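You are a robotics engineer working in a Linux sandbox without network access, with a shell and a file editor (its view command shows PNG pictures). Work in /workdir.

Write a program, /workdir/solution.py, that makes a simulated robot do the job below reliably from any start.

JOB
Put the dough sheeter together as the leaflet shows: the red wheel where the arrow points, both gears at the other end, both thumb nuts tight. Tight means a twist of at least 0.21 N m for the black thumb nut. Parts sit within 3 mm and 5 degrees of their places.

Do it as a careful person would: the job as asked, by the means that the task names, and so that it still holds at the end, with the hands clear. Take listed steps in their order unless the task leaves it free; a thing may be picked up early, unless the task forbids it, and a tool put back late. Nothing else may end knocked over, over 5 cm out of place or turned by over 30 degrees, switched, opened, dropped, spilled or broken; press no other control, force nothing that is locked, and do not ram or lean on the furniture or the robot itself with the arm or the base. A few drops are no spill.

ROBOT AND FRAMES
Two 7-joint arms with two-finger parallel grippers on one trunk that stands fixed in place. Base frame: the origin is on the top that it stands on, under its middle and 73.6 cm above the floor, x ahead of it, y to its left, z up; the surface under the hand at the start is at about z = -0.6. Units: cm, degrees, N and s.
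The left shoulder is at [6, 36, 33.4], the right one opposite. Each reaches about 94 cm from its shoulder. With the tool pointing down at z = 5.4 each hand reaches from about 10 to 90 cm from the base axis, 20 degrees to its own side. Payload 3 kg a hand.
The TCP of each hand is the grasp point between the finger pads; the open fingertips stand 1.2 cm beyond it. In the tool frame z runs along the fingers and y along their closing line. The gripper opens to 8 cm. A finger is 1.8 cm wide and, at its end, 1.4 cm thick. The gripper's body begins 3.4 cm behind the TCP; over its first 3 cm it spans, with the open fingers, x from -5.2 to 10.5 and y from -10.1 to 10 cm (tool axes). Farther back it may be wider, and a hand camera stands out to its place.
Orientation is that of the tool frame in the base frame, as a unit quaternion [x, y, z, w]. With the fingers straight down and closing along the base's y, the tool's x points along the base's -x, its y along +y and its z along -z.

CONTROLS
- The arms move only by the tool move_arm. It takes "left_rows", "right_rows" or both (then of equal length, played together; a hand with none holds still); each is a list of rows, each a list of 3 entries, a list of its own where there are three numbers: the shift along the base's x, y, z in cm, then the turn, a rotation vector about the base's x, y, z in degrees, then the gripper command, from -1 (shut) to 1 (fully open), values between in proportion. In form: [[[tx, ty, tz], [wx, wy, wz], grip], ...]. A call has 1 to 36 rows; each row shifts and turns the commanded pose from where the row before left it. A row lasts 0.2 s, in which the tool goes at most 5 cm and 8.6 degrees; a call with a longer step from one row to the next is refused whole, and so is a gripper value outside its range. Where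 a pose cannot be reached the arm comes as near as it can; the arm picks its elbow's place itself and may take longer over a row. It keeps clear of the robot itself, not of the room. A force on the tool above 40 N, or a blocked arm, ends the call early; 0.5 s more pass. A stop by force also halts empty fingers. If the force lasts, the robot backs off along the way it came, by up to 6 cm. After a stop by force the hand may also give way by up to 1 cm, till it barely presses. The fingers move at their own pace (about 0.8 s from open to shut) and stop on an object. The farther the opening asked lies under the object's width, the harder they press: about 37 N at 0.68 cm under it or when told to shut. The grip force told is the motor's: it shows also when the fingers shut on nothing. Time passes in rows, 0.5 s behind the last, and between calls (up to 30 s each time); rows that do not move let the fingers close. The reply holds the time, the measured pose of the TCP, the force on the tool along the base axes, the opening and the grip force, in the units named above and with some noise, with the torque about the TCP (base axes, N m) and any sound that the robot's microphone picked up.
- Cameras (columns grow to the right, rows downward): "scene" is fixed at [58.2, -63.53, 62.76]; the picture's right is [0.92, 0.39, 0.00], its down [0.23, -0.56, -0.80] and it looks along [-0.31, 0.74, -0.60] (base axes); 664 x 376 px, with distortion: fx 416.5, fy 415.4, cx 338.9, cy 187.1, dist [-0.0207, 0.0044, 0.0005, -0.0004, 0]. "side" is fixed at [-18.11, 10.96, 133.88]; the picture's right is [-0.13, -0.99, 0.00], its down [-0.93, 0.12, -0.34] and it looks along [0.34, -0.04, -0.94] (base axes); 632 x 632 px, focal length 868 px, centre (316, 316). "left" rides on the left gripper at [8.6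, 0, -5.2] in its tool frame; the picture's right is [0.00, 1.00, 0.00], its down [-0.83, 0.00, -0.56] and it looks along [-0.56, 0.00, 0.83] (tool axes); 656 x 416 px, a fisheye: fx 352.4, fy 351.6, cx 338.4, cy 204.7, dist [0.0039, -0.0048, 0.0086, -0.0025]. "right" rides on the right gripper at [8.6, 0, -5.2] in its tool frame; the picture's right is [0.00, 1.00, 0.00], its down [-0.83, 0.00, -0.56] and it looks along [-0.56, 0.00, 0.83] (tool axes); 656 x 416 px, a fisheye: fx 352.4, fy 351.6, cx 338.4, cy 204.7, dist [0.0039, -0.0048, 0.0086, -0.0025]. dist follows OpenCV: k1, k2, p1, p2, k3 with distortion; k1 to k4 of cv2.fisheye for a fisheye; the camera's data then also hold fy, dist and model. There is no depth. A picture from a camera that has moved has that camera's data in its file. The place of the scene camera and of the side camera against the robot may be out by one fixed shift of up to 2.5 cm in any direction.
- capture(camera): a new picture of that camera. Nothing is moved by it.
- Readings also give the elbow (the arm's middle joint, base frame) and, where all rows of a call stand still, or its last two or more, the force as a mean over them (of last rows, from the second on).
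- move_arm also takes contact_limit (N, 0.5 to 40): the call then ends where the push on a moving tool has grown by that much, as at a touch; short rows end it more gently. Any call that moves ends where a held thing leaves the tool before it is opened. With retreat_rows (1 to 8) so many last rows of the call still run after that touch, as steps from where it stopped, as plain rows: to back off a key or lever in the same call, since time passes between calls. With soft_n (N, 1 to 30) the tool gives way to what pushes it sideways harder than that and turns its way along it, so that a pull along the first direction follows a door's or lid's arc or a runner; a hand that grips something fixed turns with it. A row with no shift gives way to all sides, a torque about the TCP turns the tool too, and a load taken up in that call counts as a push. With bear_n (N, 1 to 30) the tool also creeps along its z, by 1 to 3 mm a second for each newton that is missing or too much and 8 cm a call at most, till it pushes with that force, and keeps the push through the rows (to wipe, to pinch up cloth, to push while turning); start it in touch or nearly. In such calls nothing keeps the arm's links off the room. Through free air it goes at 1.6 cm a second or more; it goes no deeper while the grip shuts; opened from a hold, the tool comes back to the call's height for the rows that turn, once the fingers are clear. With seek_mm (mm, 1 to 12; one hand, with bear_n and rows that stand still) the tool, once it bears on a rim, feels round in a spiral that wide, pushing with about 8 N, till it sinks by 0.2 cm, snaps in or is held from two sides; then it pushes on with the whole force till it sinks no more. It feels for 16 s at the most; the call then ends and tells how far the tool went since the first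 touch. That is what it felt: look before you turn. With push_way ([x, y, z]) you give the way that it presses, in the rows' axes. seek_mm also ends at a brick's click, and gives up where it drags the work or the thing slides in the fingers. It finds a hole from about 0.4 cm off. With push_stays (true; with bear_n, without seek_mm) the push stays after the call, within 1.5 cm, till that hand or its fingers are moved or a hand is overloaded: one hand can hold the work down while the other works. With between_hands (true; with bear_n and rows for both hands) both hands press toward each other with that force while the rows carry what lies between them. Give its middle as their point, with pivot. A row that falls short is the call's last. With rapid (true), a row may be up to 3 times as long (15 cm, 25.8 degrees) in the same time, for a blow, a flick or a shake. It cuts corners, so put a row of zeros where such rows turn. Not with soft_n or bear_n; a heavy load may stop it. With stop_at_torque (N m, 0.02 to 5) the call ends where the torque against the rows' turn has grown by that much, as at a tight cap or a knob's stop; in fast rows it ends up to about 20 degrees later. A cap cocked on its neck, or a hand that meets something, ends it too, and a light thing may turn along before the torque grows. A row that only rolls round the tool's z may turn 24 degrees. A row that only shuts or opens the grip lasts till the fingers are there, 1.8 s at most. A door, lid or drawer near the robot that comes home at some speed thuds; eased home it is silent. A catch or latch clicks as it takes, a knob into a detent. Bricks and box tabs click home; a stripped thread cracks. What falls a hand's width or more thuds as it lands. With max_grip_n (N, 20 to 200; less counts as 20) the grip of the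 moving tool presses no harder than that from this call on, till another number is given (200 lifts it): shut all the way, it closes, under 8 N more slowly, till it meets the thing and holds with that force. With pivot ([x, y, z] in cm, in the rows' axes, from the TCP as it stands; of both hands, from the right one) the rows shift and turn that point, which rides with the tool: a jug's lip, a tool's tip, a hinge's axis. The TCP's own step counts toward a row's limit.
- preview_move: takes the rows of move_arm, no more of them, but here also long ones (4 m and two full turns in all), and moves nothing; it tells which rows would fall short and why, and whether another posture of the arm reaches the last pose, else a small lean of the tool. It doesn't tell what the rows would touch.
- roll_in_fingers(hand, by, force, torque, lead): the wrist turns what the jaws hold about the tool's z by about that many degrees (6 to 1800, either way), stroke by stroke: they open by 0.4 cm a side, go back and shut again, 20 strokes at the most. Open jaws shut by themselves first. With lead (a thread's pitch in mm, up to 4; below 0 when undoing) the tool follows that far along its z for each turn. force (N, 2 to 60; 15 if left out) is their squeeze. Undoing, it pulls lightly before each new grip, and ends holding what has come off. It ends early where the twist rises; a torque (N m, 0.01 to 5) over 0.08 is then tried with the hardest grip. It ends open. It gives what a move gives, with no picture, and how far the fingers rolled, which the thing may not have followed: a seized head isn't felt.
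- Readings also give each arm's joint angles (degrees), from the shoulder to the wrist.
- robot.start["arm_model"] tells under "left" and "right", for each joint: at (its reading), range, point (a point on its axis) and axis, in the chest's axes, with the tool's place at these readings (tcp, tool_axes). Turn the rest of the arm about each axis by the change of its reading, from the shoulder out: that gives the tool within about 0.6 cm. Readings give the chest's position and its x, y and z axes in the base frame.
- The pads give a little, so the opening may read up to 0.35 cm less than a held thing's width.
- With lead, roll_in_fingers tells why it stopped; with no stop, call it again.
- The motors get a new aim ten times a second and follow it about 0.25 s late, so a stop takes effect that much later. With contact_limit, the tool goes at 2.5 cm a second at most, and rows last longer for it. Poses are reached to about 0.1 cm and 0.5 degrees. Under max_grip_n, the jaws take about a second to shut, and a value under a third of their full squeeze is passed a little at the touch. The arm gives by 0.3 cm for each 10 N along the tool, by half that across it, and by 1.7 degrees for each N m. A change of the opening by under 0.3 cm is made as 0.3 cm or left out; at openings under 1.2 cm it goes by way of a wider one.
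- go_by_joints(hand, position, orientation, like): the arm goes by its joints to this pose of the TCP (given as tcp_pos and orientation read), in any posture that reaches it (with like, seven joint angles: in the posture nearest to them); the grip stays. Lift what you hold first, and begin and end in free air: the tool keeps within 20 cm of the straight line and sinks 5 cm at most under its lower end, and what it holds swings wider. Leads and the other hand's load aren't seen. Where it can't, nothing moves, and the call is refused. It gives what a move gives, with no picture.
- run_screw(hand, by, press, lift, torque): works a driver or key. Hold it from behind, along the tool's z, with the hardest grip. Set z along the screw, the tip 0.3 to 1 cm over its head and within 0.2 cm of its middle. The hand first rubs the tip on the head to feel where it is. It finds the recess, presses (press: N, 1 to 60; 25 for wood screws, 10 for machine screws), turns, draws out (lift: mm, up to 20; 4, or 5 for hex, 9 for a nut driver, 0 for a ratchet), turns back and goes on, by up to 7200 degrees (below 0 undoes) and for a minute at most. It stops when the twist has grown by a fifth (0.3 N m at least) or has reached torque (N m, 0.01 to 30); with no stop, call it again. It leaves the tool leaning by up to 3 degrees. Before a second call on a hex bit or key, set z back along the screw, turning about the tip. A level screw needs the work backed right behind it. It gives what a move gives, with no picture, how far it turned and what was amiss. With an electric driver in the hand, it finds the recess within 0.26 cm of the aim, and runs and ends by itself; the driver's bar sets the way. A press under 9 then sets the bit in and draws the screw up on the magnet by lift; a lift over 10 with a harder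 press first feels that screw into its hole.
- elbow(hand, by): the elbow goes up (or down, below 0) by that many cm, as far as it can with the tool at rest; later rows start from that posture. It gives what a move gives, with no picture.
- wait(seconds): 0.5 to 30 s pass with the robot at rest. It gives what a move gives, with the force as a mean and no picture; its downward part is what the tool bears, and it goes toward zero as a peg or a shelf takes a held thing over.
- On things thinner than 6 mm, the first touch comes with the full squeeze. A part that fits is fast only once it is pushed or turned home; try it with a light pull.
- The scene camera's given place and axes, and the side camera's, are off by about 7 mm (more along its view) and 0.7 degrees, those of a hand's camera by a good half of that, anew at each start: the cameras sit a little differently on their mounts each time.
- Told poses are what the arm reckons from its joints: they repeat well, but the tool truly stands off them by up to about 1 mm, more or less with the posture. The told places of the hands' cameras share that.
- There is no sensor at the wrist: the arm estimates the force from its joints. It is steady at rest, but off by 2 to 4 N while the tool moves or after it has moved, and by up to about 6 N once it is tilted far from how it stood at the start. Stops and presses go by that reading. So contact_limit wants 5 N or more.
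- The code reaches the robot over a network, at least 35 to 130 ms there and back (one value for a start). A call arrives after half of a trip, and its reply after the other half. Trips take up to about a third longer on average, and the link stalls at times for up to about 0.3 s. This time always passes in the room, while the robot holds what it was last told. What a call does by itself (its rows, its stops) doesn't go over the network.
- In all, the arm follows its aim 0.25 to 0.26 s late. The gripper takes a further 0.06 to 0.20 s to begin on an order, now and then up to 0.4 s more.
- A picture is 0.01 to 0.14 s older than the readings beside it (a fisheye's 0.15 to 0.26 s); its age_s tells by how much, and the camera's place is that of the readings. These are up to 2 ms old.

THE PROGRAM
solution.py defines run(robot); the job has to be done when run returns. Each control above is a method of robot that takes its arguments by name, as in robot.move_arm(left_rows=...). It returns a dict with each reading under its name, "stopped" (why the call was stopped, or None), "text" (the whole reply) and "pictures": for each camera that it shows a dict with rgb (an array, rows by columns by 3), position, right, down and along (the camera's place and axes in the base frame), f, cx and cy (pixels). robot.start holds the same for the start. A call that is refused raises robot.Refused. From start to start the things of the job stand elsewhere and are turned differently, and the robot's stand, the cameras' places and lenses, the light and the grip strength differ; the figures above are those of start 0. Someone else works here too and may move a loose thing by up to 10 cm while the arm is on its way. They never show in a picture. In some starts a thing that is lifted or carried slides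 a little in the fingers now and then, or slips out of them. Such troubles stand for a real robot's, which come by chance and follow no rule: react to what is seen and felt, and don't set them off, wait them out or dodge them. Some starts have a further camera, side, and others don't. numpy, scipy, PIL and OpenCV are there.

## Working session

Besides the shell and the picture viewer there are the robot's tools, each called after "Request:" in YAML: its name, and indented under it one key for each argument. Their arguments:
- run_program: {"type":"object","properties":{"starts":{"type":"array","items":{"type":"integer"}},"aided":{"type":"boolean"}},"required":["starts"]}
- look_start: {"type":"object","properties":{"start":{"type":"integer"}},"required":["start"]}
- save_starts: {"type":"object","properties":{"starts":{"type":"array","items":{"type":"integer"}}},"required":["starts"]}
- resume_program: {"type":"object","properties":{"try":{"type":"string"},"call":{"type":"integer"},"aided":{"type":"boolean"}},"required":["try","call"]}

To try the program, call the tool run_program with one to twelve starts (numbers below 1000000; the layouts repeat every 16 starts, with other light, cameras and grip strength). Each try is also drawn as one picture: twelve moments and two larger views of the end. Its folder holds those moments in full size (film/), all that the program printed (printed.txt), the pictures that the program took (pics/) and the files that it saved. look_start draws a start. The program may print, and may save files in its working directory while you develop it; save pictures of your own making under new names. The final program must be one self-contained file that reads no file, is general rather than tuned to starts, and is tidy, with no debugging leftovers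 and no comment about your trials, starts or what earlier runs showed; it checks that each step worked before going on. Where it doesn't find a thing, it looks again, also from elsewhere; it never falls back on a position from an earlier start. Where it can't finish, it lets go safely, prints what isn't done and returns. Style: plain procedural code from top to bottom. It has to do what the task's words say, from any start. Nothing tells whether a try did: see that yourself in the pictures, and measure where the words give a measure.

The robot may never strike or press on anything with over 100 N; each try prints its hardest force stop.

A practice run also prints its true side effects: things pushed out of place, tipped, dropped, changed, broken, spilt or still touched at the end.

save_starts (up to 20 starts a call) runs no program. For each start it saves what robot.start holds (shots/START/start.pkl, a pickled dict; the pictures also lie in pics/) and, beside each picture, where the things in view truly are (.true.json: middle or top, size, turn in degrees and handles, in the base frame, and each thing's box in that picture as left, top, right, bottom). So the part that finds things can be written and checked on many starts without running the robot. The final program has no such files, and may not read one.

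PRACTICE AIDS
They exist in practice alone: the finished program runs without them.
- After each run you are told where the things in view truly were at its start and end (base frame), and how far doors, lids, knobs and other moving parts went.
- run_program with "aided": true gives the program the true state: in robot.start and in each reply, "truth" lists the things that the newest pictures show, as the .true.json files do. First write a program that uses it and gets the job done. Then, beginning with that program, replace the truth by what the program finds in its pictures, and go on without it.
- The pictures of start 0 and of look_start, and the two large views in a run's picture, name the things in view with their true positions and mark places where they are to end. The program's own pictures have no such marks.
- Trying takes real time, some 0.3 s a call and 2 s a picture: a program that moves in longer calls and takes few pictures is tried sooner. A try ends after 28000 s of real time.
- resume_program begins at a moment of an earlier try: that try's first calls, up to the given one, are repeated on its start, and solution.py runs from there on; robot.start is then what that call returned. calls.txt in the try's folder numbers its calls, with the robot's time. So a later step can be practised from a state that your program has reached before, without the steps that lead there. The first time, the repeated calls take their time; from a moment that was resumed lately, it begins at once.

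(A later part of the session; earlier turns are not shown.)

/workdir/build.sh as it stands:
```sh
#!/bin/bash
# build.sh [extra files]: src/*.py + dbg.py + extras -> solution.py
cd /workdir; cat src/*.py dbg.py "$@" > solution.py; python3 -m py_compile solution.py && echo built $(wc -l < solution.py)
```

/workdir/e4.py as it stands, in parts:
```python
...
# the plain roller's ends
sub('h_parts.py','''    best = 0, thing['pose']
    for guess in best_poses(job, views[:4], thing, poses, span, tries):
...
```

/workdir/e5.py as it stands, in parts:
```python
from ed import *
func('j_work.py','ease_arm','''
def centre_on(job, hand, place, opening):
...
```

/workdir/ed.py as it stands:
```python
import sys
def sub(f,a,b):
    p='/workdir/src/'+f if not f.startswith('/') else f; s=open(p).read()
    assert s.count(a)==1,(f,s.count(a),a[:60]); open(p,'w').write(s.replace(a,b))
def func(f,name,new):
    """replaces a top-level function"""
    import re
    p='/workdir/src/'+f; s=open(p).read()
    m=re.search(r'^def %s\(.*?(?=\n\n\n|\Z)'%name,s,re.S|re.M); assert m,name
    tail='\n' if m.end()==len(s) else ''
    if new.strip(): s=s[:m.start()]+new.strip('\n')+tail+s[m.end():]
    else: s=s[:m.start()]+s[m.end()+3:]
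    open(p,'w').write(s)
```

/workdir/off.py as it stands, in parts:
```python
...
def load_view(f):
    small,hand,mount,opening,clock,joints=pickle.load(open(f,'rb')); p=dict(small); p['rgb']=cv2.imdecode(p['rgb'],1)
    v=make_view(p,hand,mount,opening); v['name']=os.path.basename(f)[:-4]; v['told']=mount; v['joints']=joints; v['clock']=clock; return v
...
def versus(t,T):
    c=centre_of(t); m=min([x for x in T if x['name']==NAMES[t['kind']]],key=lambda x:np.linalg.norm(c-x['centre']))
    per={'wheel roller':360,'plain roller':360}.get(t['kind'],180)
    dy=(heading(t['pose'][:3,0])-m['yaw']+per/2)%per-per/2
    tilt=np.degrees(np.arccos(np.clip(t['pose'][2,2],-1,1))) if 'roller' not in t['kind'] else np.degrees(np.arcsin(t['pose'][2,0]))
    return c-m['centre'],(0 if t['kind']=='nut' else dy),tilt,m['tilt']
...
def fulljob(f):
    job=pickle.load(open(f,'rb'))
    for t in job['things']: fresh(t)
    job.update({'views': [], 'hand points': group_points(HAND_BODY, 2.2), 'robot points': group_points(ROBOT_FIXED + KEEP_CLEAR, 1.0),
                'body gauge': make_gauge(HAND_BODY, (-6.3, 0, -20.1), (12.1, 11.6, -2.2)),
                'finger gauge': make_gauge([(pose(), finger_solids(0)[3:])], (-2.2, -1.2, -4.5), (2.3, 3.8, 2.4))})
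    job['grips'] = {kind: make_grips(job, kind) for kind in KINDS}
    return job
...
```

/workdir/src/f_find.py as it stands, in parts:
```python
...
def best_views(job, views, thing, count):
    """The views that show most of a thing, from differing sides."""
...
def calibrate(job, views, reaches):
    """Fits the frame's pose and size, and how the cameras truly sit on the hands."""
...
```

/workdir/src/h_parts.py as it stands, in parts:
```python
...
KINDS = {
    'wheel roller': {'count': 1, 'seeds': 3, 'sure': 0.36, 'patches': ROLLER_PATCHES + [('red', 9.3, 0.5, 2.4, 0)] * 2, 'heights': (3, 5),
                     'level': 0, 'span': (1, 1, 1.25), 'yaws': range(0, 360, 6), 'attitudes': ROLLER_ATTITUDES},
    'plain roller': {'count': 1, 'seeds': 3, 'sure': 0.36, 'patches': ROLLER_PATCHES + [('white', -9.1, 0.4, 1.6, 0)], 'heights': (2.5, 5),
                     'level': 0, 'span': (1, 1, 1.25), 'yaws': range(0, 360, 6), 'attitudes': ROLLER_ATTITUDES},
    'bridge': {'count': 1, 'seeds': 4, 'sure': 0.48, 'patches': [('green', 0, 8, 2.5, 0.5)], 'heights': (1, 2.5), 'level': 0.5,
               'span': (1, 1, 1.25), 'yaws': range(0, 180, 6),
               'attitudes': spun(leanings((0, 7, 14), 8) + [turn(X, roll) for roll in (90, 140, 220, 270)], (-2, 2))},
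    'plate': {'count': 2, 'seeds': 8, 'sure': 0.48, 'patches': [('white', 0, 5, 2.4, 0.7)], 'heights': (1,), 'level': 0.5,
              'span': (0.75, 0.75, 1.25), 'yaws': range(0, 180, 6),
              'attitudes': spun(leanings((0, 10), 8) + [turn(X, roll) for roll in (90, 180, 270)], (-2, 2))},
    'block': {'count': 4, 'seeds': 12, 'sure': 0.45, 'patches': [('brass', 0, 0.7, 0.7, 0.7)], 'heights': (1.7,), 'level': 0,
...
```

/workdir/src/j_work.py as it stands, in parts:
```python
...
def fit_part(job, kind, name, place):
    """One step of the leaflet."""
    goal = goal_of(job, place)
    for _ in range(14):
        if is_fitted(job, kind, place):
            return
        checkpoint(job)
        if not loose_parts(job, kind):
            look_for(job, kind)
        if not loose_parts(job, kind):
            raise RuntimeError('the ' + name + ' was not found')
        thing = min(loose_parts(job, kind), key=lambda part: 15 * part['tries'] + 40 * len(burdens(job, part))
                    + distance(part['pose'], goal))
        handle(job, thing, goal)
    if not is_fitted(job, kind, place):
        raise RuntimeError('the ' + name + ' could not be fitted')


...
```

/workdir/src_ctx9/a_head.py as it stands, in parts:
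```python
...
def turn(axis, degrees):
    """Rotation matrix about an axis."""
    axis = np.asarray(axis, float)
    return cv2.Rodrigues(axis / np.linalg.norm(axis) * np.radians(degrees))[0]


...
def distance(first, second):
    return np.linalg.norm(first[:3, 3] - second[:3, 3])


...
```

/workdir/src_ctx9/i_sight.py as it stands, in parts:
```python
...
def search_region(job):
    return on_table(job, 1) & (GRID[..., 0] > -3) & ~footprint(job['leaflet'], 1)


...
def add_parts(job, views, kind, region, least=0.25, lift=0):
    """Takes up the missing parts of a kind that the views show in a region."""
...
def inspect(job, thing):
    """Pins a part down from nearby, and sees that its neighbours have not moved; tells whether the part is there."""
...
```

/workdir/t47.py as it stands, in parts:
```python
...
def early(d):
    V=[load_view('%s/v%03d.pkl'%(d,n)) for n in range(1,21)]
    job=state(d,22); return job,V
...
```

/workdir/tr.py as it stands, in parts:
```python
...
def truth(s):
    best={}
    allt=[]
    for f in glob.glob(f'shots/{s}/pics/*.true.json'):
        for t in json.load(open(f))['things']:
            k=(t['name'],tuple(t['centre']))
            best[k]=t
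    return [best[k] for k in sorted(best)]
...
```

View /workdir/v/a.png

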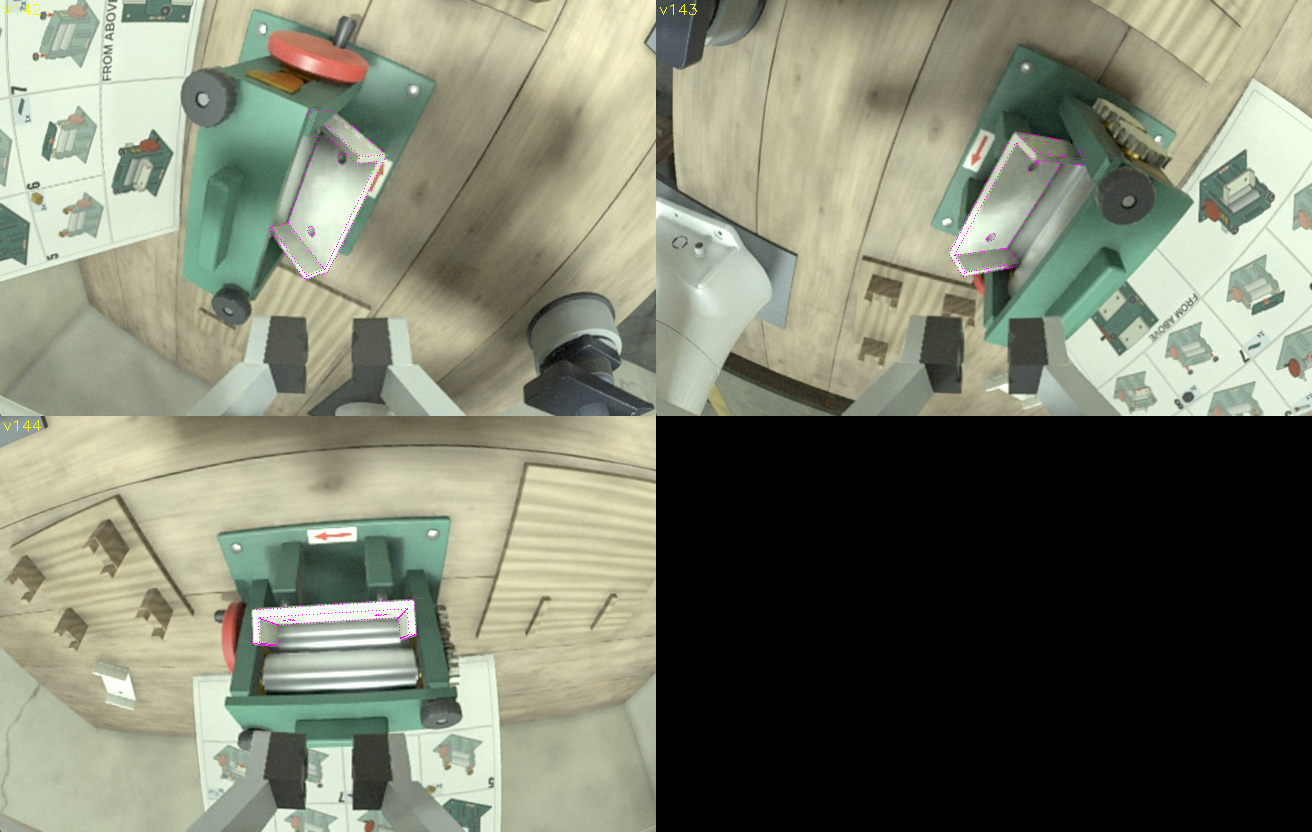

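```bash
cd /workdir && cat > e6.py <<'EOF'
from ed import *
sub('h_parts.py',"[turn(X, roll) for roll in (90, 180, 270)], (-2, 2))","[turn(X, roll) for roll in range(18, 350, 18)], (-2, 2))")
sub('h_parts.py',"[turn(X, roll) for roll in (90, 140, 220, 270)]","[turn(X, roll) for roll in range(26, 340, 14)]")
EOF
python3 e6.py; cat > t55.py <<'EOF'
exec(open('/workdir/t47.py').read().split("if __name__=='__main__':\n  R")[0])
def debug(*w): pass
for d in sys.argv[1:]:
    s=int(d.split('start')[-1]); job,V=early(d); job['views']=V; T=truth(s); job['things']=[job['frame'],job['leaflet']]; job['held']=None; job['vain']=[]
    calibrate(job,V[12:]+best_views(job,V[:12],job['frame'],12),(8,5,4,3,2,2)); t0=time.time()
    for kind in KINDS: add_parts(job,V,kind,search_region(job))
    out=[]
    for t in job['things'][2:]:
        off,dy,tilt,tt=versus(t,T)
        if np.linalg.norm(off)>0.6 or abs(dy)>8 and t['kind']!='block' or abs(abs(tilt)-tt)>8 and t['kind'] in('plate','bridge','nut'): out.append((t['kind'],round(t['worth'],2),off,round(dy),round(tilt),tt))
    print(d[-12:],len(job['things'])-2,round(time.time()-t0),out,flush=True)
EOF
export OMP_NUM_THREADS=1; (python3 t55.py runs/026_start* > /tmp/a.txt &  python3 t55.py runs/021_start* > /tmp/b.txt; wait); cat /tmp/a.txt /tmp/b.txt
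cat > t56.py <<'EOF'
exec(open('/workdir/sv.py').read().split("if __name__")[0])
d='runs/026_start28'
job=fulljob(d+'/s142.pkl')
t=min([t for t in job['things'] if t['kind']=='plate'],key=lambda t:distance(t['pose'],job['frame']['pose']))
V=[load_view('%s/v%03d.pkl'%(d,n)) for n in (142,143,144)]
def look_round(job,hand,thing,count,span,earlier=()): return V[:len(earlier)+count]
print(inspect(job,t))
EOF
python3 t56.py
```

```text
/026_start13 11 21 []
/026_start16 11 15 []
/026_start18 11 14 []
/026_start21 11 14 []
/026_start22 10 16 []
/026_start24 11 17 []
/026_start25 11 15 []
/026_start26 11 26 []
/026_start28 11 15 []
s/026_start4 11 31 []
s/021_start0 11 17 []
s/021_start1 11 14 []
/021_start11 11 31 []
/021_start13 11 20 [('nut', np.float32(0.57), array([0.17, 0.13, 0.11]), 0, 13, 0)]
/021_start14 11 16 []
/021_start15 11 15 [('nut', np.float32(0.52), array([ 0.  ,  0.14, -0.24]), 0, 14, 0)]
s/021_start2 11 16 []
s/021_start3 11 15 []
s/021_start4 11 26 []
s/021_start7 11 16 []
inspect plate ['v142', 'v143', 'v144'] 0.51 [30.91 -3.35  6.14] [1.02 0.08 0.18] [-0.    0.56  0.83]
True
```

```bash
cd /workdir && cat > e7.py <<'EOF'
from ed import *
sub('j_work.py',"""                    + distance(part['pose'], goal))""","""                    + distance(part['pose'], goal) - 100 * (distance(part['pose'], goal) < 3))""")
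EOF
python3 e7.py; cat kin.py | head -60; export OMP_NUM_THREADS=1; (for r in 026_start26 026_start28 026_start25; do timeout 280 python3 kin.py runs/$r/c01.pkl 2>&1 | tail -4; done > /tmp/a.txt & for r in 026_start24 026_start16 026_start22; do timeout 280 python3 kin.py runs/$r/c01.pkl 2>&1 | tail -4; done > /tmp/b.txt; wait); cat /tmp/a.txt /tmp/b.txt
```

```text
"""kin.py checkpoint...: runs the planning of the whole job with a kinematic stand-in."""
exec(open('/workdir/off.py').read())
class Fake:
    class Refused(Exception): pass
    def __init__(s,job):
        s.job=job; s.q={h:joints_now(job,h) for h in HANDS}; s.w={h:8. for h in HANDS}; s.calls=0; s.width=2
    def reply(s):
        r={'stopped':None,'clock':0,'text':''}; s.calls+=1
        for h in s.q:
            T=tool_at(s.job['arms'][h],s.q[h]); r[h+'_tcp_pos']=T[:3,3]; r[h+'_orientation']=Rotation.from_matrix(T[:3,:3]).as_quat(); r[h+'_joint angles']=s.q[h].copy(); r[h+'_gripper_width']=s.w[h]
            r[h+'_wrist_force']=r[h+'_moment']=r[h+'_grasp_force']=0
        return r
    def go_by_joints(s,hand,position,orientation,like): s.q[hand]=np.array(like); return s.reply()
    def move_arm(s,**k):
        hand='left' if 'left_rows' in k else 'right'; aim=s.job['aim'][hand]
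        for sh,sw,g in k[hand+'_rows']:
            aim=pose(aim[:3,3]+sh,nudge(np.r_[sh,sw])[:3,:3]@aim[:3,:3])
        s.q[hand]=solve_joints(s.job['arms'][hand],[s.q[hand]],aim,20)[0][0]; s.w[hand]=(g+1)*4 if g>-1 else s.width
        return s.reply()
VERB='-v' in sys.argv; LOG=[]
def debug(*w):
    if w[0] in('plan','no plan','laid','put in','dragging','no route','fail'): LOG.append(w)
    if VERB and w[0] in('plan','no plan','laid','put in','no route','fail','route'): print('%5.1f'%time.process_time(),*w)
def debug_route(job,hand,goal,route):
    if not route: debug('no route',hand,joints_now(job,hand),goal,sys._getframe(2).f_code.co_name)
    elif len(route)>4: debug('route',len(route))
def checkpoint(job): pass
def take_view(job,hand): return {'name':'x','tool':tool_now(job,hand),'hand':hand}
def inspect(job,thing):
    hand,span=hands_for(job,thing['pose'][:3,3])[0],21+size_of(thing)/2
    if len(look_round(job,hand,thing,2,span) or look_round(job,OTHER[hand],thing,2,span))<2: debug('fail','look')
    return True
def still_there(*a): return True
def find_seat(job,view,spread):
    if spread[0]>0.04: job['held']['seat']=nudge(job['chance'].normal(0,1,6)*(0.07,0.03,0.12,0.3,0.5,0.3))@job['held']['seat']
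def sight_in(job,local): return job['frame']['pose']@local@inverse(job['held']['seat'])
def seated(job,hand,thing):
    if len(look_round(job,hand,thing,2,20))<2: debug('fail','seatlook')
    thing['placed']=True; return True
def start_thread(*a): return True
def run_down(job,goal): job['held']=None
_take,_put=take,put_in
def take(job,thing,plan):
    job['robot'].width=plan['grip']['width']; ok=_take(job,thing,plan); ok or debug('fail','take'); return ok
def put_in(job,goal):
    ok=_put(job,goal); ok or debug('fail','put'); return ok
def simulate(job):
    job['robot']=Fake(job); job.setdefault('vain',[]); job.setdefault('tried',[]); LOG.clear(); t0=time.process_time()
    for t in job['things']: t.setdefault('tries',0)
    try:
        any(t['placed'] for t in job['things']) or clear_the_frame(job)
        for step in STEPS: fit_part(job,*step)
        res='OK'
    except RuntimeError as e: res=str(e)
    return '%s %.0fs plans %d noroute %d %s laid %s'%(res,time.process_time()-t0,sum(w[0]=='plan' for w in LOG),sum(w[0]=='no route' for w in LOG),[w[1] for w in LOG if w[0] in('fail','no plan')],[tuple(w[1][:2].round().astype(int).tolist()) for w in LOG if w[0]=='laid'])
if __name__=='__main__':
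    for f in sys.argv[1:]:
        if f[0]!='-': print(f,simulate(fulljob(f)),flush=True)
runs/026_start26/c01.pkl OK 38s plans 15 noroute 0 [] laid [(20, -3), (56, -19), (20, -11), (52, -31)]
runs/026_start28/c01.pkl OK 27s plans 13 noroute 0 [] laid [(18, 7), (18, -1)]
runs/026_start25/c01.pkl OK 21s plans 11 noroute 0 [] laid []
runs/026_start24/c01.pkl OK 51s plans 14 noroute 0 [] laid [(44, -27), (46, -33), (42, -27)]
runs/026_start16/c01.pkl OK 72s plans 14 noroute 0 [] laid [(44, 13), (46, -31), (18, 15)]
runs/026_start22/c01.pkl OK 25s plans 13 noroute 0 [] laid [(48, -23), (18, 3)]
```

```bash
cd /workdir
./build.sh; df -h /workdir | tail -1; du -sh runs
```

```text
built 2556
/dev/vda        252G   13G   69G  16% /
12G	runs
```

Request:
run_program:
  starts: [25,28,16,17,19,23,27,30,31,37]

```text
start 25: the program ran to its end; ended at 1314 s after 607 calls; force stops 0; side effects: none; picture: runs/029_start25/film.png
truly, at the start (base frame, cm): wheel roller middle [21.8, -17.9, 3.0], turned 177.0 degrees; plain roller middle [36.8, -14.7, 4.5], turned -87.0 degrees; brass block middle [24.1, 22.8, 0.7], turned 57.0 degrees; brass block middle [19.3, 35.2, 1.8], turned -77.0 degrees; brass block middle [15.6, 16.8, 0.7], turned 34.0 degrees; brass block middle [56.4, 40.4, 0.7], turned 180.0 degrees; green bridge middle [31.8, 43.6, 2.9], turned 115.0 degrees; white feed plate middle [43.0, 38.6, 0.8], turned -89.0 degrees; white feed plate middle [54.8, -20.6, 0.8], turned 149.0 degrees; black thumb nut middle [22.5, 28.1, 1.4], turned 88.0 degrees; black thumb nut middle [41.2, 26.0, 0.4], turned -7.0 degrees; leaflet middle [59.1, 12.1, 12.6], turned -84.0 degrees
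truly, at the end (base frame, cm): wheel roller middle [31.5, 8.0, 5.2], turned -84.0 degrees; plain roller middle [31.4, 10.0, 9.4], turned -84.0 degrees; brass block middle [32.1, 2.1, 7.3], turned -84.0 degrees; brass block middle [30.7, 16.6, 11.5], turned -84.0 degrees; brass block middle [30.6, 16.6, 7.3], turned -84.0 degrees; brass block middle [32.1, 2.1, 11.5], turned -84.0 degrees; green bridge middle [31.4, 9.3, 14.1], turned 96.0 degrees; white feed plate middle [25.4, 8.8, 7.7], turned -84.0 degrees; white feed plate middle [37.5, 10.0, 7.7], turned -85.0 degrees; black thumb nut middle [28.6, 16.4, 14.2], turned -83.0 degrees; black thumb nut middle [34.2, 2.4, 14.2], turned -91.0 degrees
The dough sheeter is put together.

start 28: the program ran to its end; ended at 1426 s after 652 calls; force stops 0; side effects: none; picture: runs/029_start28/film.png
truly, at the start (base frame, cm): wheel roller middle [17.0, -19.7, 2.8], turned 141.0 degrees; plain roller middle [36.7, -27.3, 4.3], turned -79.0 degrees; brass block middle [28.2, 41.4, 0.6], turned -113.0 degrees; brass block middle [16.3, 1.1, 0.6], turned 162.0 degrees; brass block middle [11.0, 22.3, 0.6], turned 26.0 degrees; brass block middle [22.3, 29.3, 1.5], turned 154.0 degrees; green bridge middle [38.8, 20.7, 2.6], turned -92.0 degrees; white feed plate middle [50.4, 26.0, 0.7], turned -34.0 degrees; white feed plate middle [54.8, -38.1, 0.7], turned 159.0 degrees; black thumb nut middle [27.0, 19.0, 1.2], turned 156.0 degrees; black thumb nut middle [36.8, 8.6, 0.3], turned -105.0 degrees; leaflet middle [57.8, -2.0, 12.1], turned -82.0 degrees; sheeter parts board middle [30.8, 23.3, 0.4], turned -85.0 degrees; roller rest middle [32.5, -28.8, 2.0], turned -79.0 degrees
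truly, at the end (base frame, cm): wheel roller middle [35.7, -4.3, 4.8], turned -85.0 degrees; plain roller middle [35.5, -2.2, 8.9], turned -85.0 degrees; brass block middle [36.1, -9.8, 10.9], turned 95.0 degrees; brass block middle [35.0, 4.0, 6.9], turned 95.0 degrees; brass block middle [36.1, -9.8, 6.9], turned -85.0 degrees; brass block middle [35.0, 4.0, 10.9], turned 95.0 degrees; green bridge middle [35.6, -2.9, 13.4], turned -86.0 degrees; white feed plate middle [29.8, -3.4, 7.3], turned 95.0 degrees; white feed plate middle [41.4, -2.4, 7.3], turned -85.0 degrees; black thumb nut middle [33.0, 3.8, 13.5], turned -148.0 degrees; black thumb nut middle [38.1, -9.7, 13.5], turned -15.0 degrees
The dough sheeter is put together.

start 16: the program ran to its end; ended at 1561 s after 749 calls; force stops 0; side effects: none; picture: runs/029_start16/film.png
truly, at the start (base frame, cm): wheel roller middle [13.4, -9.2, 2.4], turned 93.0 degrees; plain roller middle [33.8, -24.1, 4.4], turned -96.0 degrees; brass block middle [41.0, 18.8, 1.6], turned 91.0 degrees; brass block middle [27.7, 6.9, 1.3], turned -144.0 degrees; brass block middle [18.6, 8.8, 0.5], turned 43.0 degrees; brass block middle [35.3, -3.7, 1.3], turned 33.0 degrees; green bridge middle [39.4, 32.2, 2.7], turned 90.0 degrees; white feed plate middle [46.4, -2.6, 0.6], turned 83.0 degrees; white feed plate middle [44.2, -19.1, 0.6], turned -78.0 degrees; black thumb nut middle [3.6, 21.1, 0.2], turned 140.0 degrees; black thumb nut middle [28.9, 19.2, 1.2], turned -11.0 degrees; leaflet middle [60.9, -2.7, 12.3], turned -91.0 degrees; sheeter parts board middle [33.7, 29.1, 0.4], turned -82.0 degrees
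truly, at the end (base frame, cm): wheel roller middle [33.0, -1.0, 5.0], turned -91.0 degrees; plain roller middle [33.1, 1.2, 9.2], turned -91.0 degrees; brass block middle [33.2, 7.7, 7.1], turned 89.0 degrees; brass block middle [32.9, -6.9, 11.3], turned 89.0 degrees; brass block middle [32.9, -6.9, 7.1], turned 89.0 degrees; brass block middle [33.2, 7.7, 11.3], turned -91.0 degrees; green bridge middle [33.1, 0.4, 13.9], turned 89.0 degrees; white feed plate middle [27.0, 0.5, 7.5], turned 89.0 degrees; white feed plate middle [39.2, 0.4, 7.5], turned -91.0 degrees; black thumb nut middle [35.0, -6.9, 14.1], turned 139.0 degrees; black thumb nut middle [31.1, 7.7, 14.1], turned 49.0 degrees
The dough sheeter is put together.

start 17: the program ran to its end; ended at 1194 s after 597 calls; force stops 0; side effects: none; picture: runs/029_start17/film.png
truly, at the start (base frame, cm): wheel roller middle [27.0, -20.5, 2.8], turned 173.0 degrees; plain roller middle [29.4, -40.4, 4.7], turned -120.0 degrees; brass block middle [38.8, 31.5, 2.0], turned -149.0 degrees; brass block middle [24.7, 19.0, 2.0], turned -36.0 degrees; brass block middle [17.1, -5.7, 1.0], turned 6.0 degrees; brass block middle [14.2, 3.9, 1.0], turned -116.0 degrees; green bridge middle [35.4, 19.0, 3.0], turned 62.0 degrees; white feed plate middle [58.3, 20.6, 1.1], turned 78.0 degrees; white feed plate middle [43.2, -36.3, 1.1], turned -124.0 degrees; black thumb nut middle [28.6, 26.3, 1.6], turned 77.0 degrees; black thumb nut middle [49.4, -0.1, 0.7], turned 170.0 degrees; leaflet middle [62.7, -11.5, 13.4], turned -92.0 degrees; sheeter parts board middle [29.1, 21.9, 0.8], turned -103.0 degrees
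truly, at the end (base frame, cm): wheel roller middle [35.5, -10.0, 5.2], turned -93.0 degrees; plain roller middle [35.6, -7.9, 9.2], turned -93.0 degrees; brass block middle [35.1, -15.5, 11.2], turned -93.0 degrees; brass block middle [35.9, -1.7, 11.2], turned -93.0 degrees; brass block middle [35.1, -15.5, 7.2], turned 87.0 degrees; green bridge middle [35.5, -8.6, 13.7], turned -93.0 degrees; white feed plate middle [41.3, -8.9, 7.6], turned 87.0 degrees; white feed plate middle [29.8, -8.3, 7.6], turned -93.0 degrees; black thumb nut middle [37.1, -15.6, 13.8], turned 137.0 degrees; black thumb nut middle [33.9, -1.7, 13.8], turned -63.0 degrees
The dough sheeter is put together.

start 19: the program ran to its end; ended at 1310 s after 590 calls; force stops 0; side effects: none; picture: runs/029_start19/film.png
truly, at the start (base frame, cm): wheel roller middle [17.8, -2.8, 2.7], turned 122.0 degrees; plain roller middle [33.5, -28.6, 4.6], turned -106.0 degrees; brass block middle [16.0, 26.2, 0.8], turned -115.0 degrees; brass block middle [6.8, 15.2, 0.8], turned 108.0 degrees; brass block middle [39.9, 28.2, 1.7], turned 139.0 degrees; brass block middle [28.8, 48.0, 0.8], turned 49.0 degrees; green bridge middle [40.6, 16.5, 2.0], turned -180.0 degrees; white feed plate middle [54.1, 29.1, 0.9], turned 108.0 degrees; white feed plate middle [47.8, -27.5, 0.9], turned -37.0 degrees; black thumb nut middle [35.9, 38.2, 1.4], turned 156.0 degrees; black thumb nut middle [29.9, 30.4, 1.4], turned -41.0 degrees; leaflet middle [62.6, 1.2, 12.4], turned -90.0 degrees; sheeter parts board middle [32.3, 27.9, 0.5], turned -92.0 degrees
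truly, at the end (base frame, cm): wheel roller middle [34.8, -0.2, 5.2], turned -90.0 degrees; plain roller middle [34.8, 1.9, 9.5], turned -90.0 degrees; brass block middle [34.7, 8.5, 11.6], turned 91.0 degrees; brass block middle [34.7, -6.1, 7.4], turned 90.0 degrees; brass block middle [34.8, 8.5, 7.4], turned -90.0 degrees; brass block middle [34.7, -6.2, 11.6], turned 90.0 degrees; green bridge middle [34.7, 1.2, 14.3], turned -90.0 degrees; white feed plate middle [40.8, 1.2, 7.8], turned 90.0 degrees; white feed plate middle [28.6, 1.2, 7.8], turned -89.0 degrees; black thumb nut middle [36.8, -6.1, 14.4], turned 47.0 degrees; black thumb nut middle [32.6, 8.5, 14.4], turned -136.0 degrees
The block slipped out of the fingers; looking for it.
The dough sheeter is put together.

start 23: the program ran to its end; ended at 1328 s after 580 calls; force stops 0; side effects: none; picture: runs/029_start23/film.png
truly, at the start (base frame, cm): wheel roller middle [18.1, -8.5, 2.6], turned 177.0 degrees; plain roller middle [38.7, -17.3, 4.5], turned -63.0 degrees; brass block middle [6.6, 19.9, 0.8], turned -138.0 degrees; brass block middle [43.3, 9.1, 0.8], turned -110.0 degrees; brass block middle [36.3, 33.7, 1.9], turned 145.0 degrees; brass block middle [21.9, 33.3, 1.9], turned 53.0 degrees; green bridge middle [48.1, 39.5, 1.1], turned 174.0 degrees; white feed plate middle [13.8, 8.3, 0.9], turned -104.0 degrees; white feed plate middle [44.7, 0.1, 0.9], turned -77.0 degrees; black thumb nut middle [28.5, 40.8, 1.6], turned -23.0 degrees; black thumb nut middle [28.5, 27.4, 1.6], turned 121.0 degrees; leaflet middle [58.2, 14.6, 13.1], turned -85.0 degrees; sheeter parts board middle [27.2, 31.1, 0.7], turned -80.0 degrees
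truly, at the end (base frame, cm): wheel roller middle [31.6, 1.8, 5.1], turned -85.0 degrees; plain roller middle [31.3, 3.9, 9.2], turned -85.0 degrees; brass block middle [32.0, -3.8, 7.1], turned 95.0 degrees; brass block middle [30.7, 10.2, 7.1], turned -85.0 degrees; brass block middle [30.8, 10.1, 11.2], turned 95.0 degrees; brass block middle [32.0, -3.8, 11.2], turned 95.0 degrees; green bridge middle [31.4, 3.2, 13.7], turned 95.0 degrees; white feed plate middle [25.6, 2.7, 7.5], turned 95.0 degrees; white feed plate middle [37.2, 3.7, 7.5], turned -85.0 degrees; black thumb nut middle [34.0, -3.6, 13.9], turned -132.0 degrees; black thumb nut middle [28.8, 9.9, 13.9], turned 106.0 degrees
The dough sheeter is put together.

start 27: the program ran to its end; ended at 1435 s after 661 calls; force stops 0; side effects: none; picture: runs/029_start27/film.png
truly, at the start (base frame, cm): wheel roller middle [5.1, -17.8, 3.2], turned 153.0 degrees; plain roller middle [22.2, -16.6, 4.7], turned -74.0 degrees; brass block middle [20.7, 29.8, 1.0], turned -11.0 degrees; brass block middle [20.9, 41.0, 1.0], turned 61.0 degrees; brass block middle [19.8, 9.3, 1.0], turned -23.0 degrees; brass block middle [14.6, 14.0, 1.0], turned 16.0 degrees; green bridge middle [44.8, 12.4, 2.1], turned -62.0 degrees; white feed plate middle [55.6, 27.9, 1.1], turned 11.0 degrees; white feed plate middle [48.9, -4.5, 1.1], turned 84.0 degrees; black thumb nut middle [42.4, 33.2, 1.7], turned -18.0 degrees; black thumb nut middle [27.4, 21.9, 1.6], turned 164.0 degrees; leaflet middle [63.4, 0.1, 13.2], turned -93.0 degrees; sheeter parts board middle [35.9, 30.2, 0.8], turned -94.0 degrees
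truly, at the end (base frame, cm): wheel roller middle [35.6, 0.1, 5.3], turned -93.0 degrees; plain roller middle [35.7, 2.2, 9.4], turned -93.0 degrees; brass block middle [35.2, -5.6, 11.4], turned -93.0 degrees; brass block middle [36.0, 8.6, 11.4], turned -93.0 degrees; brass block middle [35.9, 8.6, 7.3], turned -93.0 degrees; brass block middle [35.2, -5.6, 7.3], turned 87.0 degrees; green bridge middle [35.7, 1.5, 14.0], turned -93.0 degrees; white feed plate middle [41.5, 1.2, 7.7], turned -93.0 degrees; white feed plate middle [29.7, 1.7, 7.7], turned 87.0 degrees; black thumb nut middle [37.3, -5.7, 14.1], turned -154.0 degrees; black thumb nut middle [33.9, 8.6, 14.1], turned 142.0 degrees
The dough sheeter is put together.

start 30: the program ran to its end; ended at 1314 s after 599 calls; force stops 0; side effects: none; picture: runs/029_start30/film.png
truly, at the start (base frame, cm): wheel roller middle [16.9, -5.9, 2.1], turned -120.0 degrees; plain roller middle [29.7, -15.8, 4.1], turned -110.0 degrees; brass block middle [21.8, 25.9, 0.4], turned -87.0 degrees; brass block middle [19.3, 19.7, 0.4], turned -30.0 degrees; brass block middle [10.7, 21.2, 0.4], turned 18.0 degrees; brass block middle [46.4, 17.7, 0.4], turned 110.0 degrees; green bridge middle [39.8, 45.6, 2.4], turned -65.0 degrees; white feed plate middle [54.3, 46.0, 0.5], turned -18.0 degrees; white feed plate middle [41.7, -15.2, 0.5], turned -90.0 degrees; black thumb nut middle [33.0, 56.7, 0.4], turned 79.0 degrees; black thumb nut middle [35.5, 35.9, 1.0], turned -81.0 degrees; sheeter parts board middle [31.6, 42.9, 0.2], turned -69.0 degrees; leaflet middle [61.2, 15.1, 12.0], turned -87.0 degrees
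truly, at the end (base frame, cm): wheel roller middle [33.5, 12.2, 4.7], turned -87.0 degrees; plain roller middle [33.4, 14.3, 8.8], turned -87.0 degrees; brass block middle [33.0, 20.7, 6.7], turned -87.0 degrees; brass block middle [33.1, 20.6, 10.8], turned 93.0 degrees; brass block middle [33.8, 6.5, 10.8], turned 93.0 degrees; brass block middle [33.8, 6.5, 6.7], turned 92.0 degrees; green bridge middle [33.4, 13.6, 13.4], turned -87.0 degrees; white feed plate middle [39.3, 14.0, 7.1], turned -87.0 degrees; white feed plate middle [27.6, 13.3, 7.1], turned -87.0 degrees; black thumb nut middle [35.8, 6.7, 13.5], turned 15.0 degrees; black thumb nut middle [31.0, 20.5, 13.5], turned -138.0 degrees
The dough sheeter is put together.

start 31: the program ran to its end; ended at 1664 s after 896 calls; force stops 0; side effects: none; picture: runs/029_start31/film.png
truly, at the start (base frame, cm): wheel roller middle [35.1, -28.5, 4.5], turned -65.0 degrees; plain roller middle [42.7, -22.6, 4.5], turned -65.0 degrees; brass block middle [29.6, 49.9, 0.8], turned -13.0 degrees; brass block middle [35.0, 2.1, 1.4], turned -25.0 degrees; brass block middle [19.7, 15.8, 0.6], turned -153.0 degrees; brass block middle [46.6, 5.2, 0.6], turned 75.0 degrees; green bridge middle [32.7, 27.3, 2.3], turned -107.0 degrees; white feed plate middle [52.4, 38.9, 0.7], turned 160.0 degrees; white feed plate middle [13.2, -12.3, 0.7], turned 77.0 degrees; black thumb nut middle [37.7, 43.1, 1.1], turned 52.0 degrees; black thumb nut middle [26.7, 32.5, 1.1], turned 77.0 degrees; leaflet middle [60.7, 6.6, 12.2], turned -88.0 degrees; sheeter parts board middle [29.1, 36.3, 0.3], turned -103.0 degrees
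truly, at the end (base frame, cm): wheel roller middle [33.0, 4.2, 5.1], turned -88.0 degrees; plain roller middle [32.9, 6.4, 9.5], turned -88.0 degrees; brass block middle [32.6, 13.2, 11.7], turned 92.0 degrees; brass block middle [33.1, -1.9, 11.7], turned 92.0 degrees; brass block middle [32.6, 13.2, 7.3], turned 92.0 degrees; brass block middle [33.1, -1.9, 7.3], turned -88.0 degrees; green bridge middle [32.9, 5.7, 14.4], turned 92.0 degrees; white feed plate middle [39.2, 5.9, 7.8], turned 92.0 degrees; white feed plate middle [26.7, 5.4, 7.8], turned -88.0 degrees; black thumb nut middle [35.3, -1.8, 14.6], turned -165.0 degrees; black thumb nut middle [30.5, 13.1, 14.6], turned 173.0 degrees
The dough sheeter is put together.

start 37: the program ran to its end; ended at 1258 s after 582 calls; force stops 0; side effects: none; picture: runs/029_start37/film.png
truly, at the start (base frame, cm): wheel roller middle [19.2, -17.0, 2.7], turned 71.0 degrees; plain roller middle [35.1, -23.1, 4.6], turned -103.0 degrees; brass block middle [19.2, 10.0, 1.0], turned -1.0 degrees; brass block middle [19.4, 30.7, 1.9], turned 114.0 degrees; brass block middle [19.1, 3.5, 1.0], turned 46.0 degrees; brass block middle [32.7, 22.2, 1.4], turned -34.0 degrees; green bridge middle [35.1, 35.6, 3.0], turned -85.0 degrees; white feed plate middle [55.5, 35.3, 1.1], turned -148.0 degrees; white feed plate middle [50.2, -22.8, 1.1], turned 36.0 degrees; black thumb nut middle [20.3, 36.3, 1.6], turned 118.0 degrees; black thumb nut middle [26.0, 18.7, 0.6], turned 152.0 degrees; leaflet middle [61.0, 7.8, 12.8], turned -84.0 degrees; roller rest middle [30.7, -22.7, 2.3], turned -103.0 degrees; sheeter parts board middle [28.4, 35.0, 0.8], turned -85.0 degrees
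truly, at the end (base frame, cm): wheel roller middle [35.7, 4.4, 5.1], turned -86.0 degrees; plain roller middle [35.6, 6.4, 9.1], turned -86.0 degrees; brass block middle [35.1, 12.6, 11.1], turned 94.0 degrees; brass block middle [36.1, -1.1, 11.1], turned 95.0 degrees; brass block middle [36.1, -1.1, 7.1], turned 94.0 degrees; brass block middle [35.1, 12.6, 7.1], turned -86.0 degrees; green bridge middle [35.7, 5.7, 13.6], turned -86.0 degrees; white feed plate middle [41.3, 6.2, 7.5], turned 94.0 degrees; white feed plate middle [29.9, 5.4, 7.5], turned 94.0 degrees; black thumb nut middle [38.0, -1.0, 13.7], turned -86.0 degrees; black thumb nut middle [33.2, 12.4, 13.7], turned -125.0 degrees
The dough sheeter is put together.
```

```bash
cd /workdir && for r in runs/029_start*; do n=$(basename $r); echo "== $n plans $(grep -c ' plan ' $r/log.txt) pushes $(grep -c ' push (' $r/log.txt) laid $(grep -c ' laid ' $r/log.txt) rolled $(grep -c rolled $r/log.txt) doubtful $(grep -c doubtful $r/log.txt) noroute $(grep -c 'no route' $r/log.txt) noplan $(grep -c 'no plan' $r/log.txt) seated? $(grep -c 'seated?' $r/log.txt) takeF $(grep -c 'take .* False' $r/log.txt) sound $(grep -c sound $r/log.txt) refused $(grep -c refused $r/log.txt)"; grep twists $r/log.txt | cut -c1-200; done
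```

```text
== 029_start16 plans 15 pushes 9 laid 3 rolled 7 doubtful 1 noroute 0 noplan 0 seated? 0 takeF 1 sound 0 refused 0
[ 925  111] twists 0.07 [0.27 0.23 0.21 0.27 0.12 0.23 0.18 0.23 0.12 0.15 0.08 0.05 0.16 0.3  0.27 0.16 0.11 0.25 0.17 0.32 0.04 0.14 0.16 0.11]
[ 974  111] twists -0.01 [ 0.32  0.37  0.16  0.32  0.24  0.23  0.22  0.1  -0.01  0.07  0.06 -0.02  0.01  0.18  0.19  0.26  0.3   0.19  0.18  0.17  0.14  0.23  0.18  0.2 ]
[1232  115] twists 0.06 [0.29 0.31 0.26 0.01 0.23 0.28 0.24 0.08 0.03 0.08 0.12 0.09 0.   0.1  0.14 0.28 0.33 0.3  0.3  0.23 0.28 0.1  0.05 0.11]
== 029_start17 plans 12 pushes 9 laid 1 rolled 6 doubtful 0 noroute 0 noplan 0 seated? 0 takeF 0 sound 0 refused 0
[ 774   51] twists 0.05 [0.44 0.35 0.49 0.49]
[ 941   53] twists 0.02 [ 0.01  0.02  0.05  0.09  0.05  0.05  0.07  0.1   0.01  0.04 -0.01  0.04  0.    0.05  0.15 -0.04  0.11  0.04  0.05  0.04  0.04  0.07  0.04  0.11]
[ 987   53] twists 0.01 [-0.05  0.02  0.15  0.18  0.36  0.29  0.31  0.5   0.5   0.5 ]
== 029_start19 plans 12 pushes 9 laid 0 rolled 6 doubtful 1 noroute 1 noplan 0 seated? 0 takeF 0 sound 0 refused 0
[ 801   58] twists -0.1 [0.32 0.39 0.34 0.21 0.27 0.33 0.12 0.12 0.17 0.15 0.02 0.19 0.34 0.45 0.39]
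[1002   61] twists -0.15 [0.44 0.46 0.48]
== 029_start23 plans 12 pushes 9 laid 1 rolled 6 doubtful 0 noroute 0 noplan 0 seated? 0 takeF 0 sound 0 refused 0
[ 804   58] twists 0.03 [0.45 0.42 0.47]
[1004   60] twists -0.02 [0.23 0.24 0.39 0.48 0.33 0.46]
== 029_start25 plans 12 pushes 11 laid 0 rolled 6 doubtful 0 noroute 0 noplan 0 seated? 1 takeF 1 sound 0 refused 0
[ 768   58] twists 0.18 [0.27 0.3  0.12 0.52 0.49 0.46]
[ 980   60] twists 0.13 [0.51 0.6  0.41]
== 029_start27 plans 15 pushes 9 laid 4 rolled 6 doubtful 0 noroute 6 noplan 0 seated? 0 takeF 0 sound 0 refused 0
[ 940   98] twists 0.01 [0.48 0.49 0.47]
[1138  100] twists -0.2 [0.36 0.46 0.47 0.53]
== 029_start28 plans 13 pushes 9 laid 2 rolled 8 doubtful 0 noroute 0 noplan 0 seated? 0 takeF 0 sound 0 refused 0
[ 874   64] twists -0.05 [0.27 0.27 0.12 0.22 0.2  0.2  0.25 0.22 0.18 0.18 0.24 0.37 0.44 0.5 ]
[1103   67] twists -0.06 [0.41 0.34 0.35 0.32 0.25 0.17 0.28 0.28 0.19 0.19 0.15 0.19 0.09 0.18 0.14 0.1  0.3  0.3  0.41 0.37]
== 029_start30 plans 13 pushes 9 laid 2 rolled 6 doubtful 0 noroute 0 noplan 0 seated? 0 takeF 0 sound 0 refused 0
[ 776   57] twists 0.0 [0.21 0.21 0.66 0.34 0.61 0.34 0.6 ]
[1024   62] twists 0.0 [0.48 0.51 0.66]
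== 029_start31 plans 12 pushes 9 laid 1 rolled 13 doubtful 0 noroute 0 noplan 0 seated? 1 takeF 0 sound 0 refused 2
[ 779   85] twists 0.06 [ 0.03 -0.1  -0.12 -0.21 -0.08 -0.04  0.02  0.06  0.09 -0.04  0.02  0.04 -0.03  0.   -0.03 -0.03  0.03 -0.05 -0.04  0.02 -0.07 -0.09  0.    0.02]
[ 817   85] twists 0.05 [ 0.12  0.04  0.06 -0.02 -0.05 -0.04 -0.07 -0.1  -0.02  0.02  0.06  0.02  0.04  0.01  0.1   0.05  0.05  0.04  0.06 -0.02 -0.04 -0.02 -0.05 -0.06]
[ 864   85] twists 0.06 [ 0.07  0.06  0.07  0.05  0.01 -0.07 -0.06  0.03 -0.11 -0.11 -0.06 -0.09  0.02  0.    0.09 -0.04  0.03  0.14  0.08  0.15  0.17  0.1   0.07  0.08]
[ 906   85] twists 0.07 [ 0.04 -0.01 -0.07 -0.05 -0.06 -0.14 -0.16 -0.14 -0.05  0.01 -0.01  0.01  0.03 -0.03  0.    0.11  0.12  0.15  0.07  0.01 -0.01  0.01 -0.09 -0.07]
[ 951   86] twists 0.08 [ 0.08  0.12  0.05 -0.02 -0.03  0.05  0.12  0.11  0.08  0.03  0.02  0.06  0.04 -0.03 -0.08 -0.09 -0.13 -0.01 -0.05  0.01  0.02  0.02  0.07  0.1 ]
[1081   86] twists 0.08 [ 0.49  0.32  0.21  0.2   0.34  0.18  0.16 -0.01  0.11  0.08  0.07  0.02 -0.03  0.18  0.27  0.41  0.32  0.34  0.34  0.39]
[1201   88] twists 0.14 [-0.03  0.06  0.02  0.03  0.07  0.13  0.08  0.01  0.06  0.02 -0.06 -0.07 -0.04 -0.08  0.01  0.07  0.09  0.02  0.02  0.1   0.08  0.12  0.11  0.14]
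[1242   88] twists 0.19 [ 0.07  0.07  0.01  0.06  0.02 -0.01  0.01  0.04  0.08 -0.04 -0.05 -0.05 -0.15 -0.08 -0.04 -0.04  0.01 -0.03 -0.01 -0.03 -0.01 -0.06 -0.04  0.02]
[1350   88] twists 0.26 [ 0.35  0.38  0.39  0.31  0.18  0.2   0.13  0.08  0.12  0.09  0.1   0.01  0.01  0.04 -0.08  0.2   0.24  0.35  0.36  0.28  0.18  0.1   0.06  0.08]
== 029_start37 plans 12 pushes 9 laid 1 rolled 6 doubtful 0 noroute 0 noplan 0 seated? 0 takeF 0 sound 0 refused 0
[ 745   54] twists -0.01 [0.15 0.4  0.48 0.53]
[ 994   58] twists -0.01 [0.5  0.28 0.39 0.49]
```

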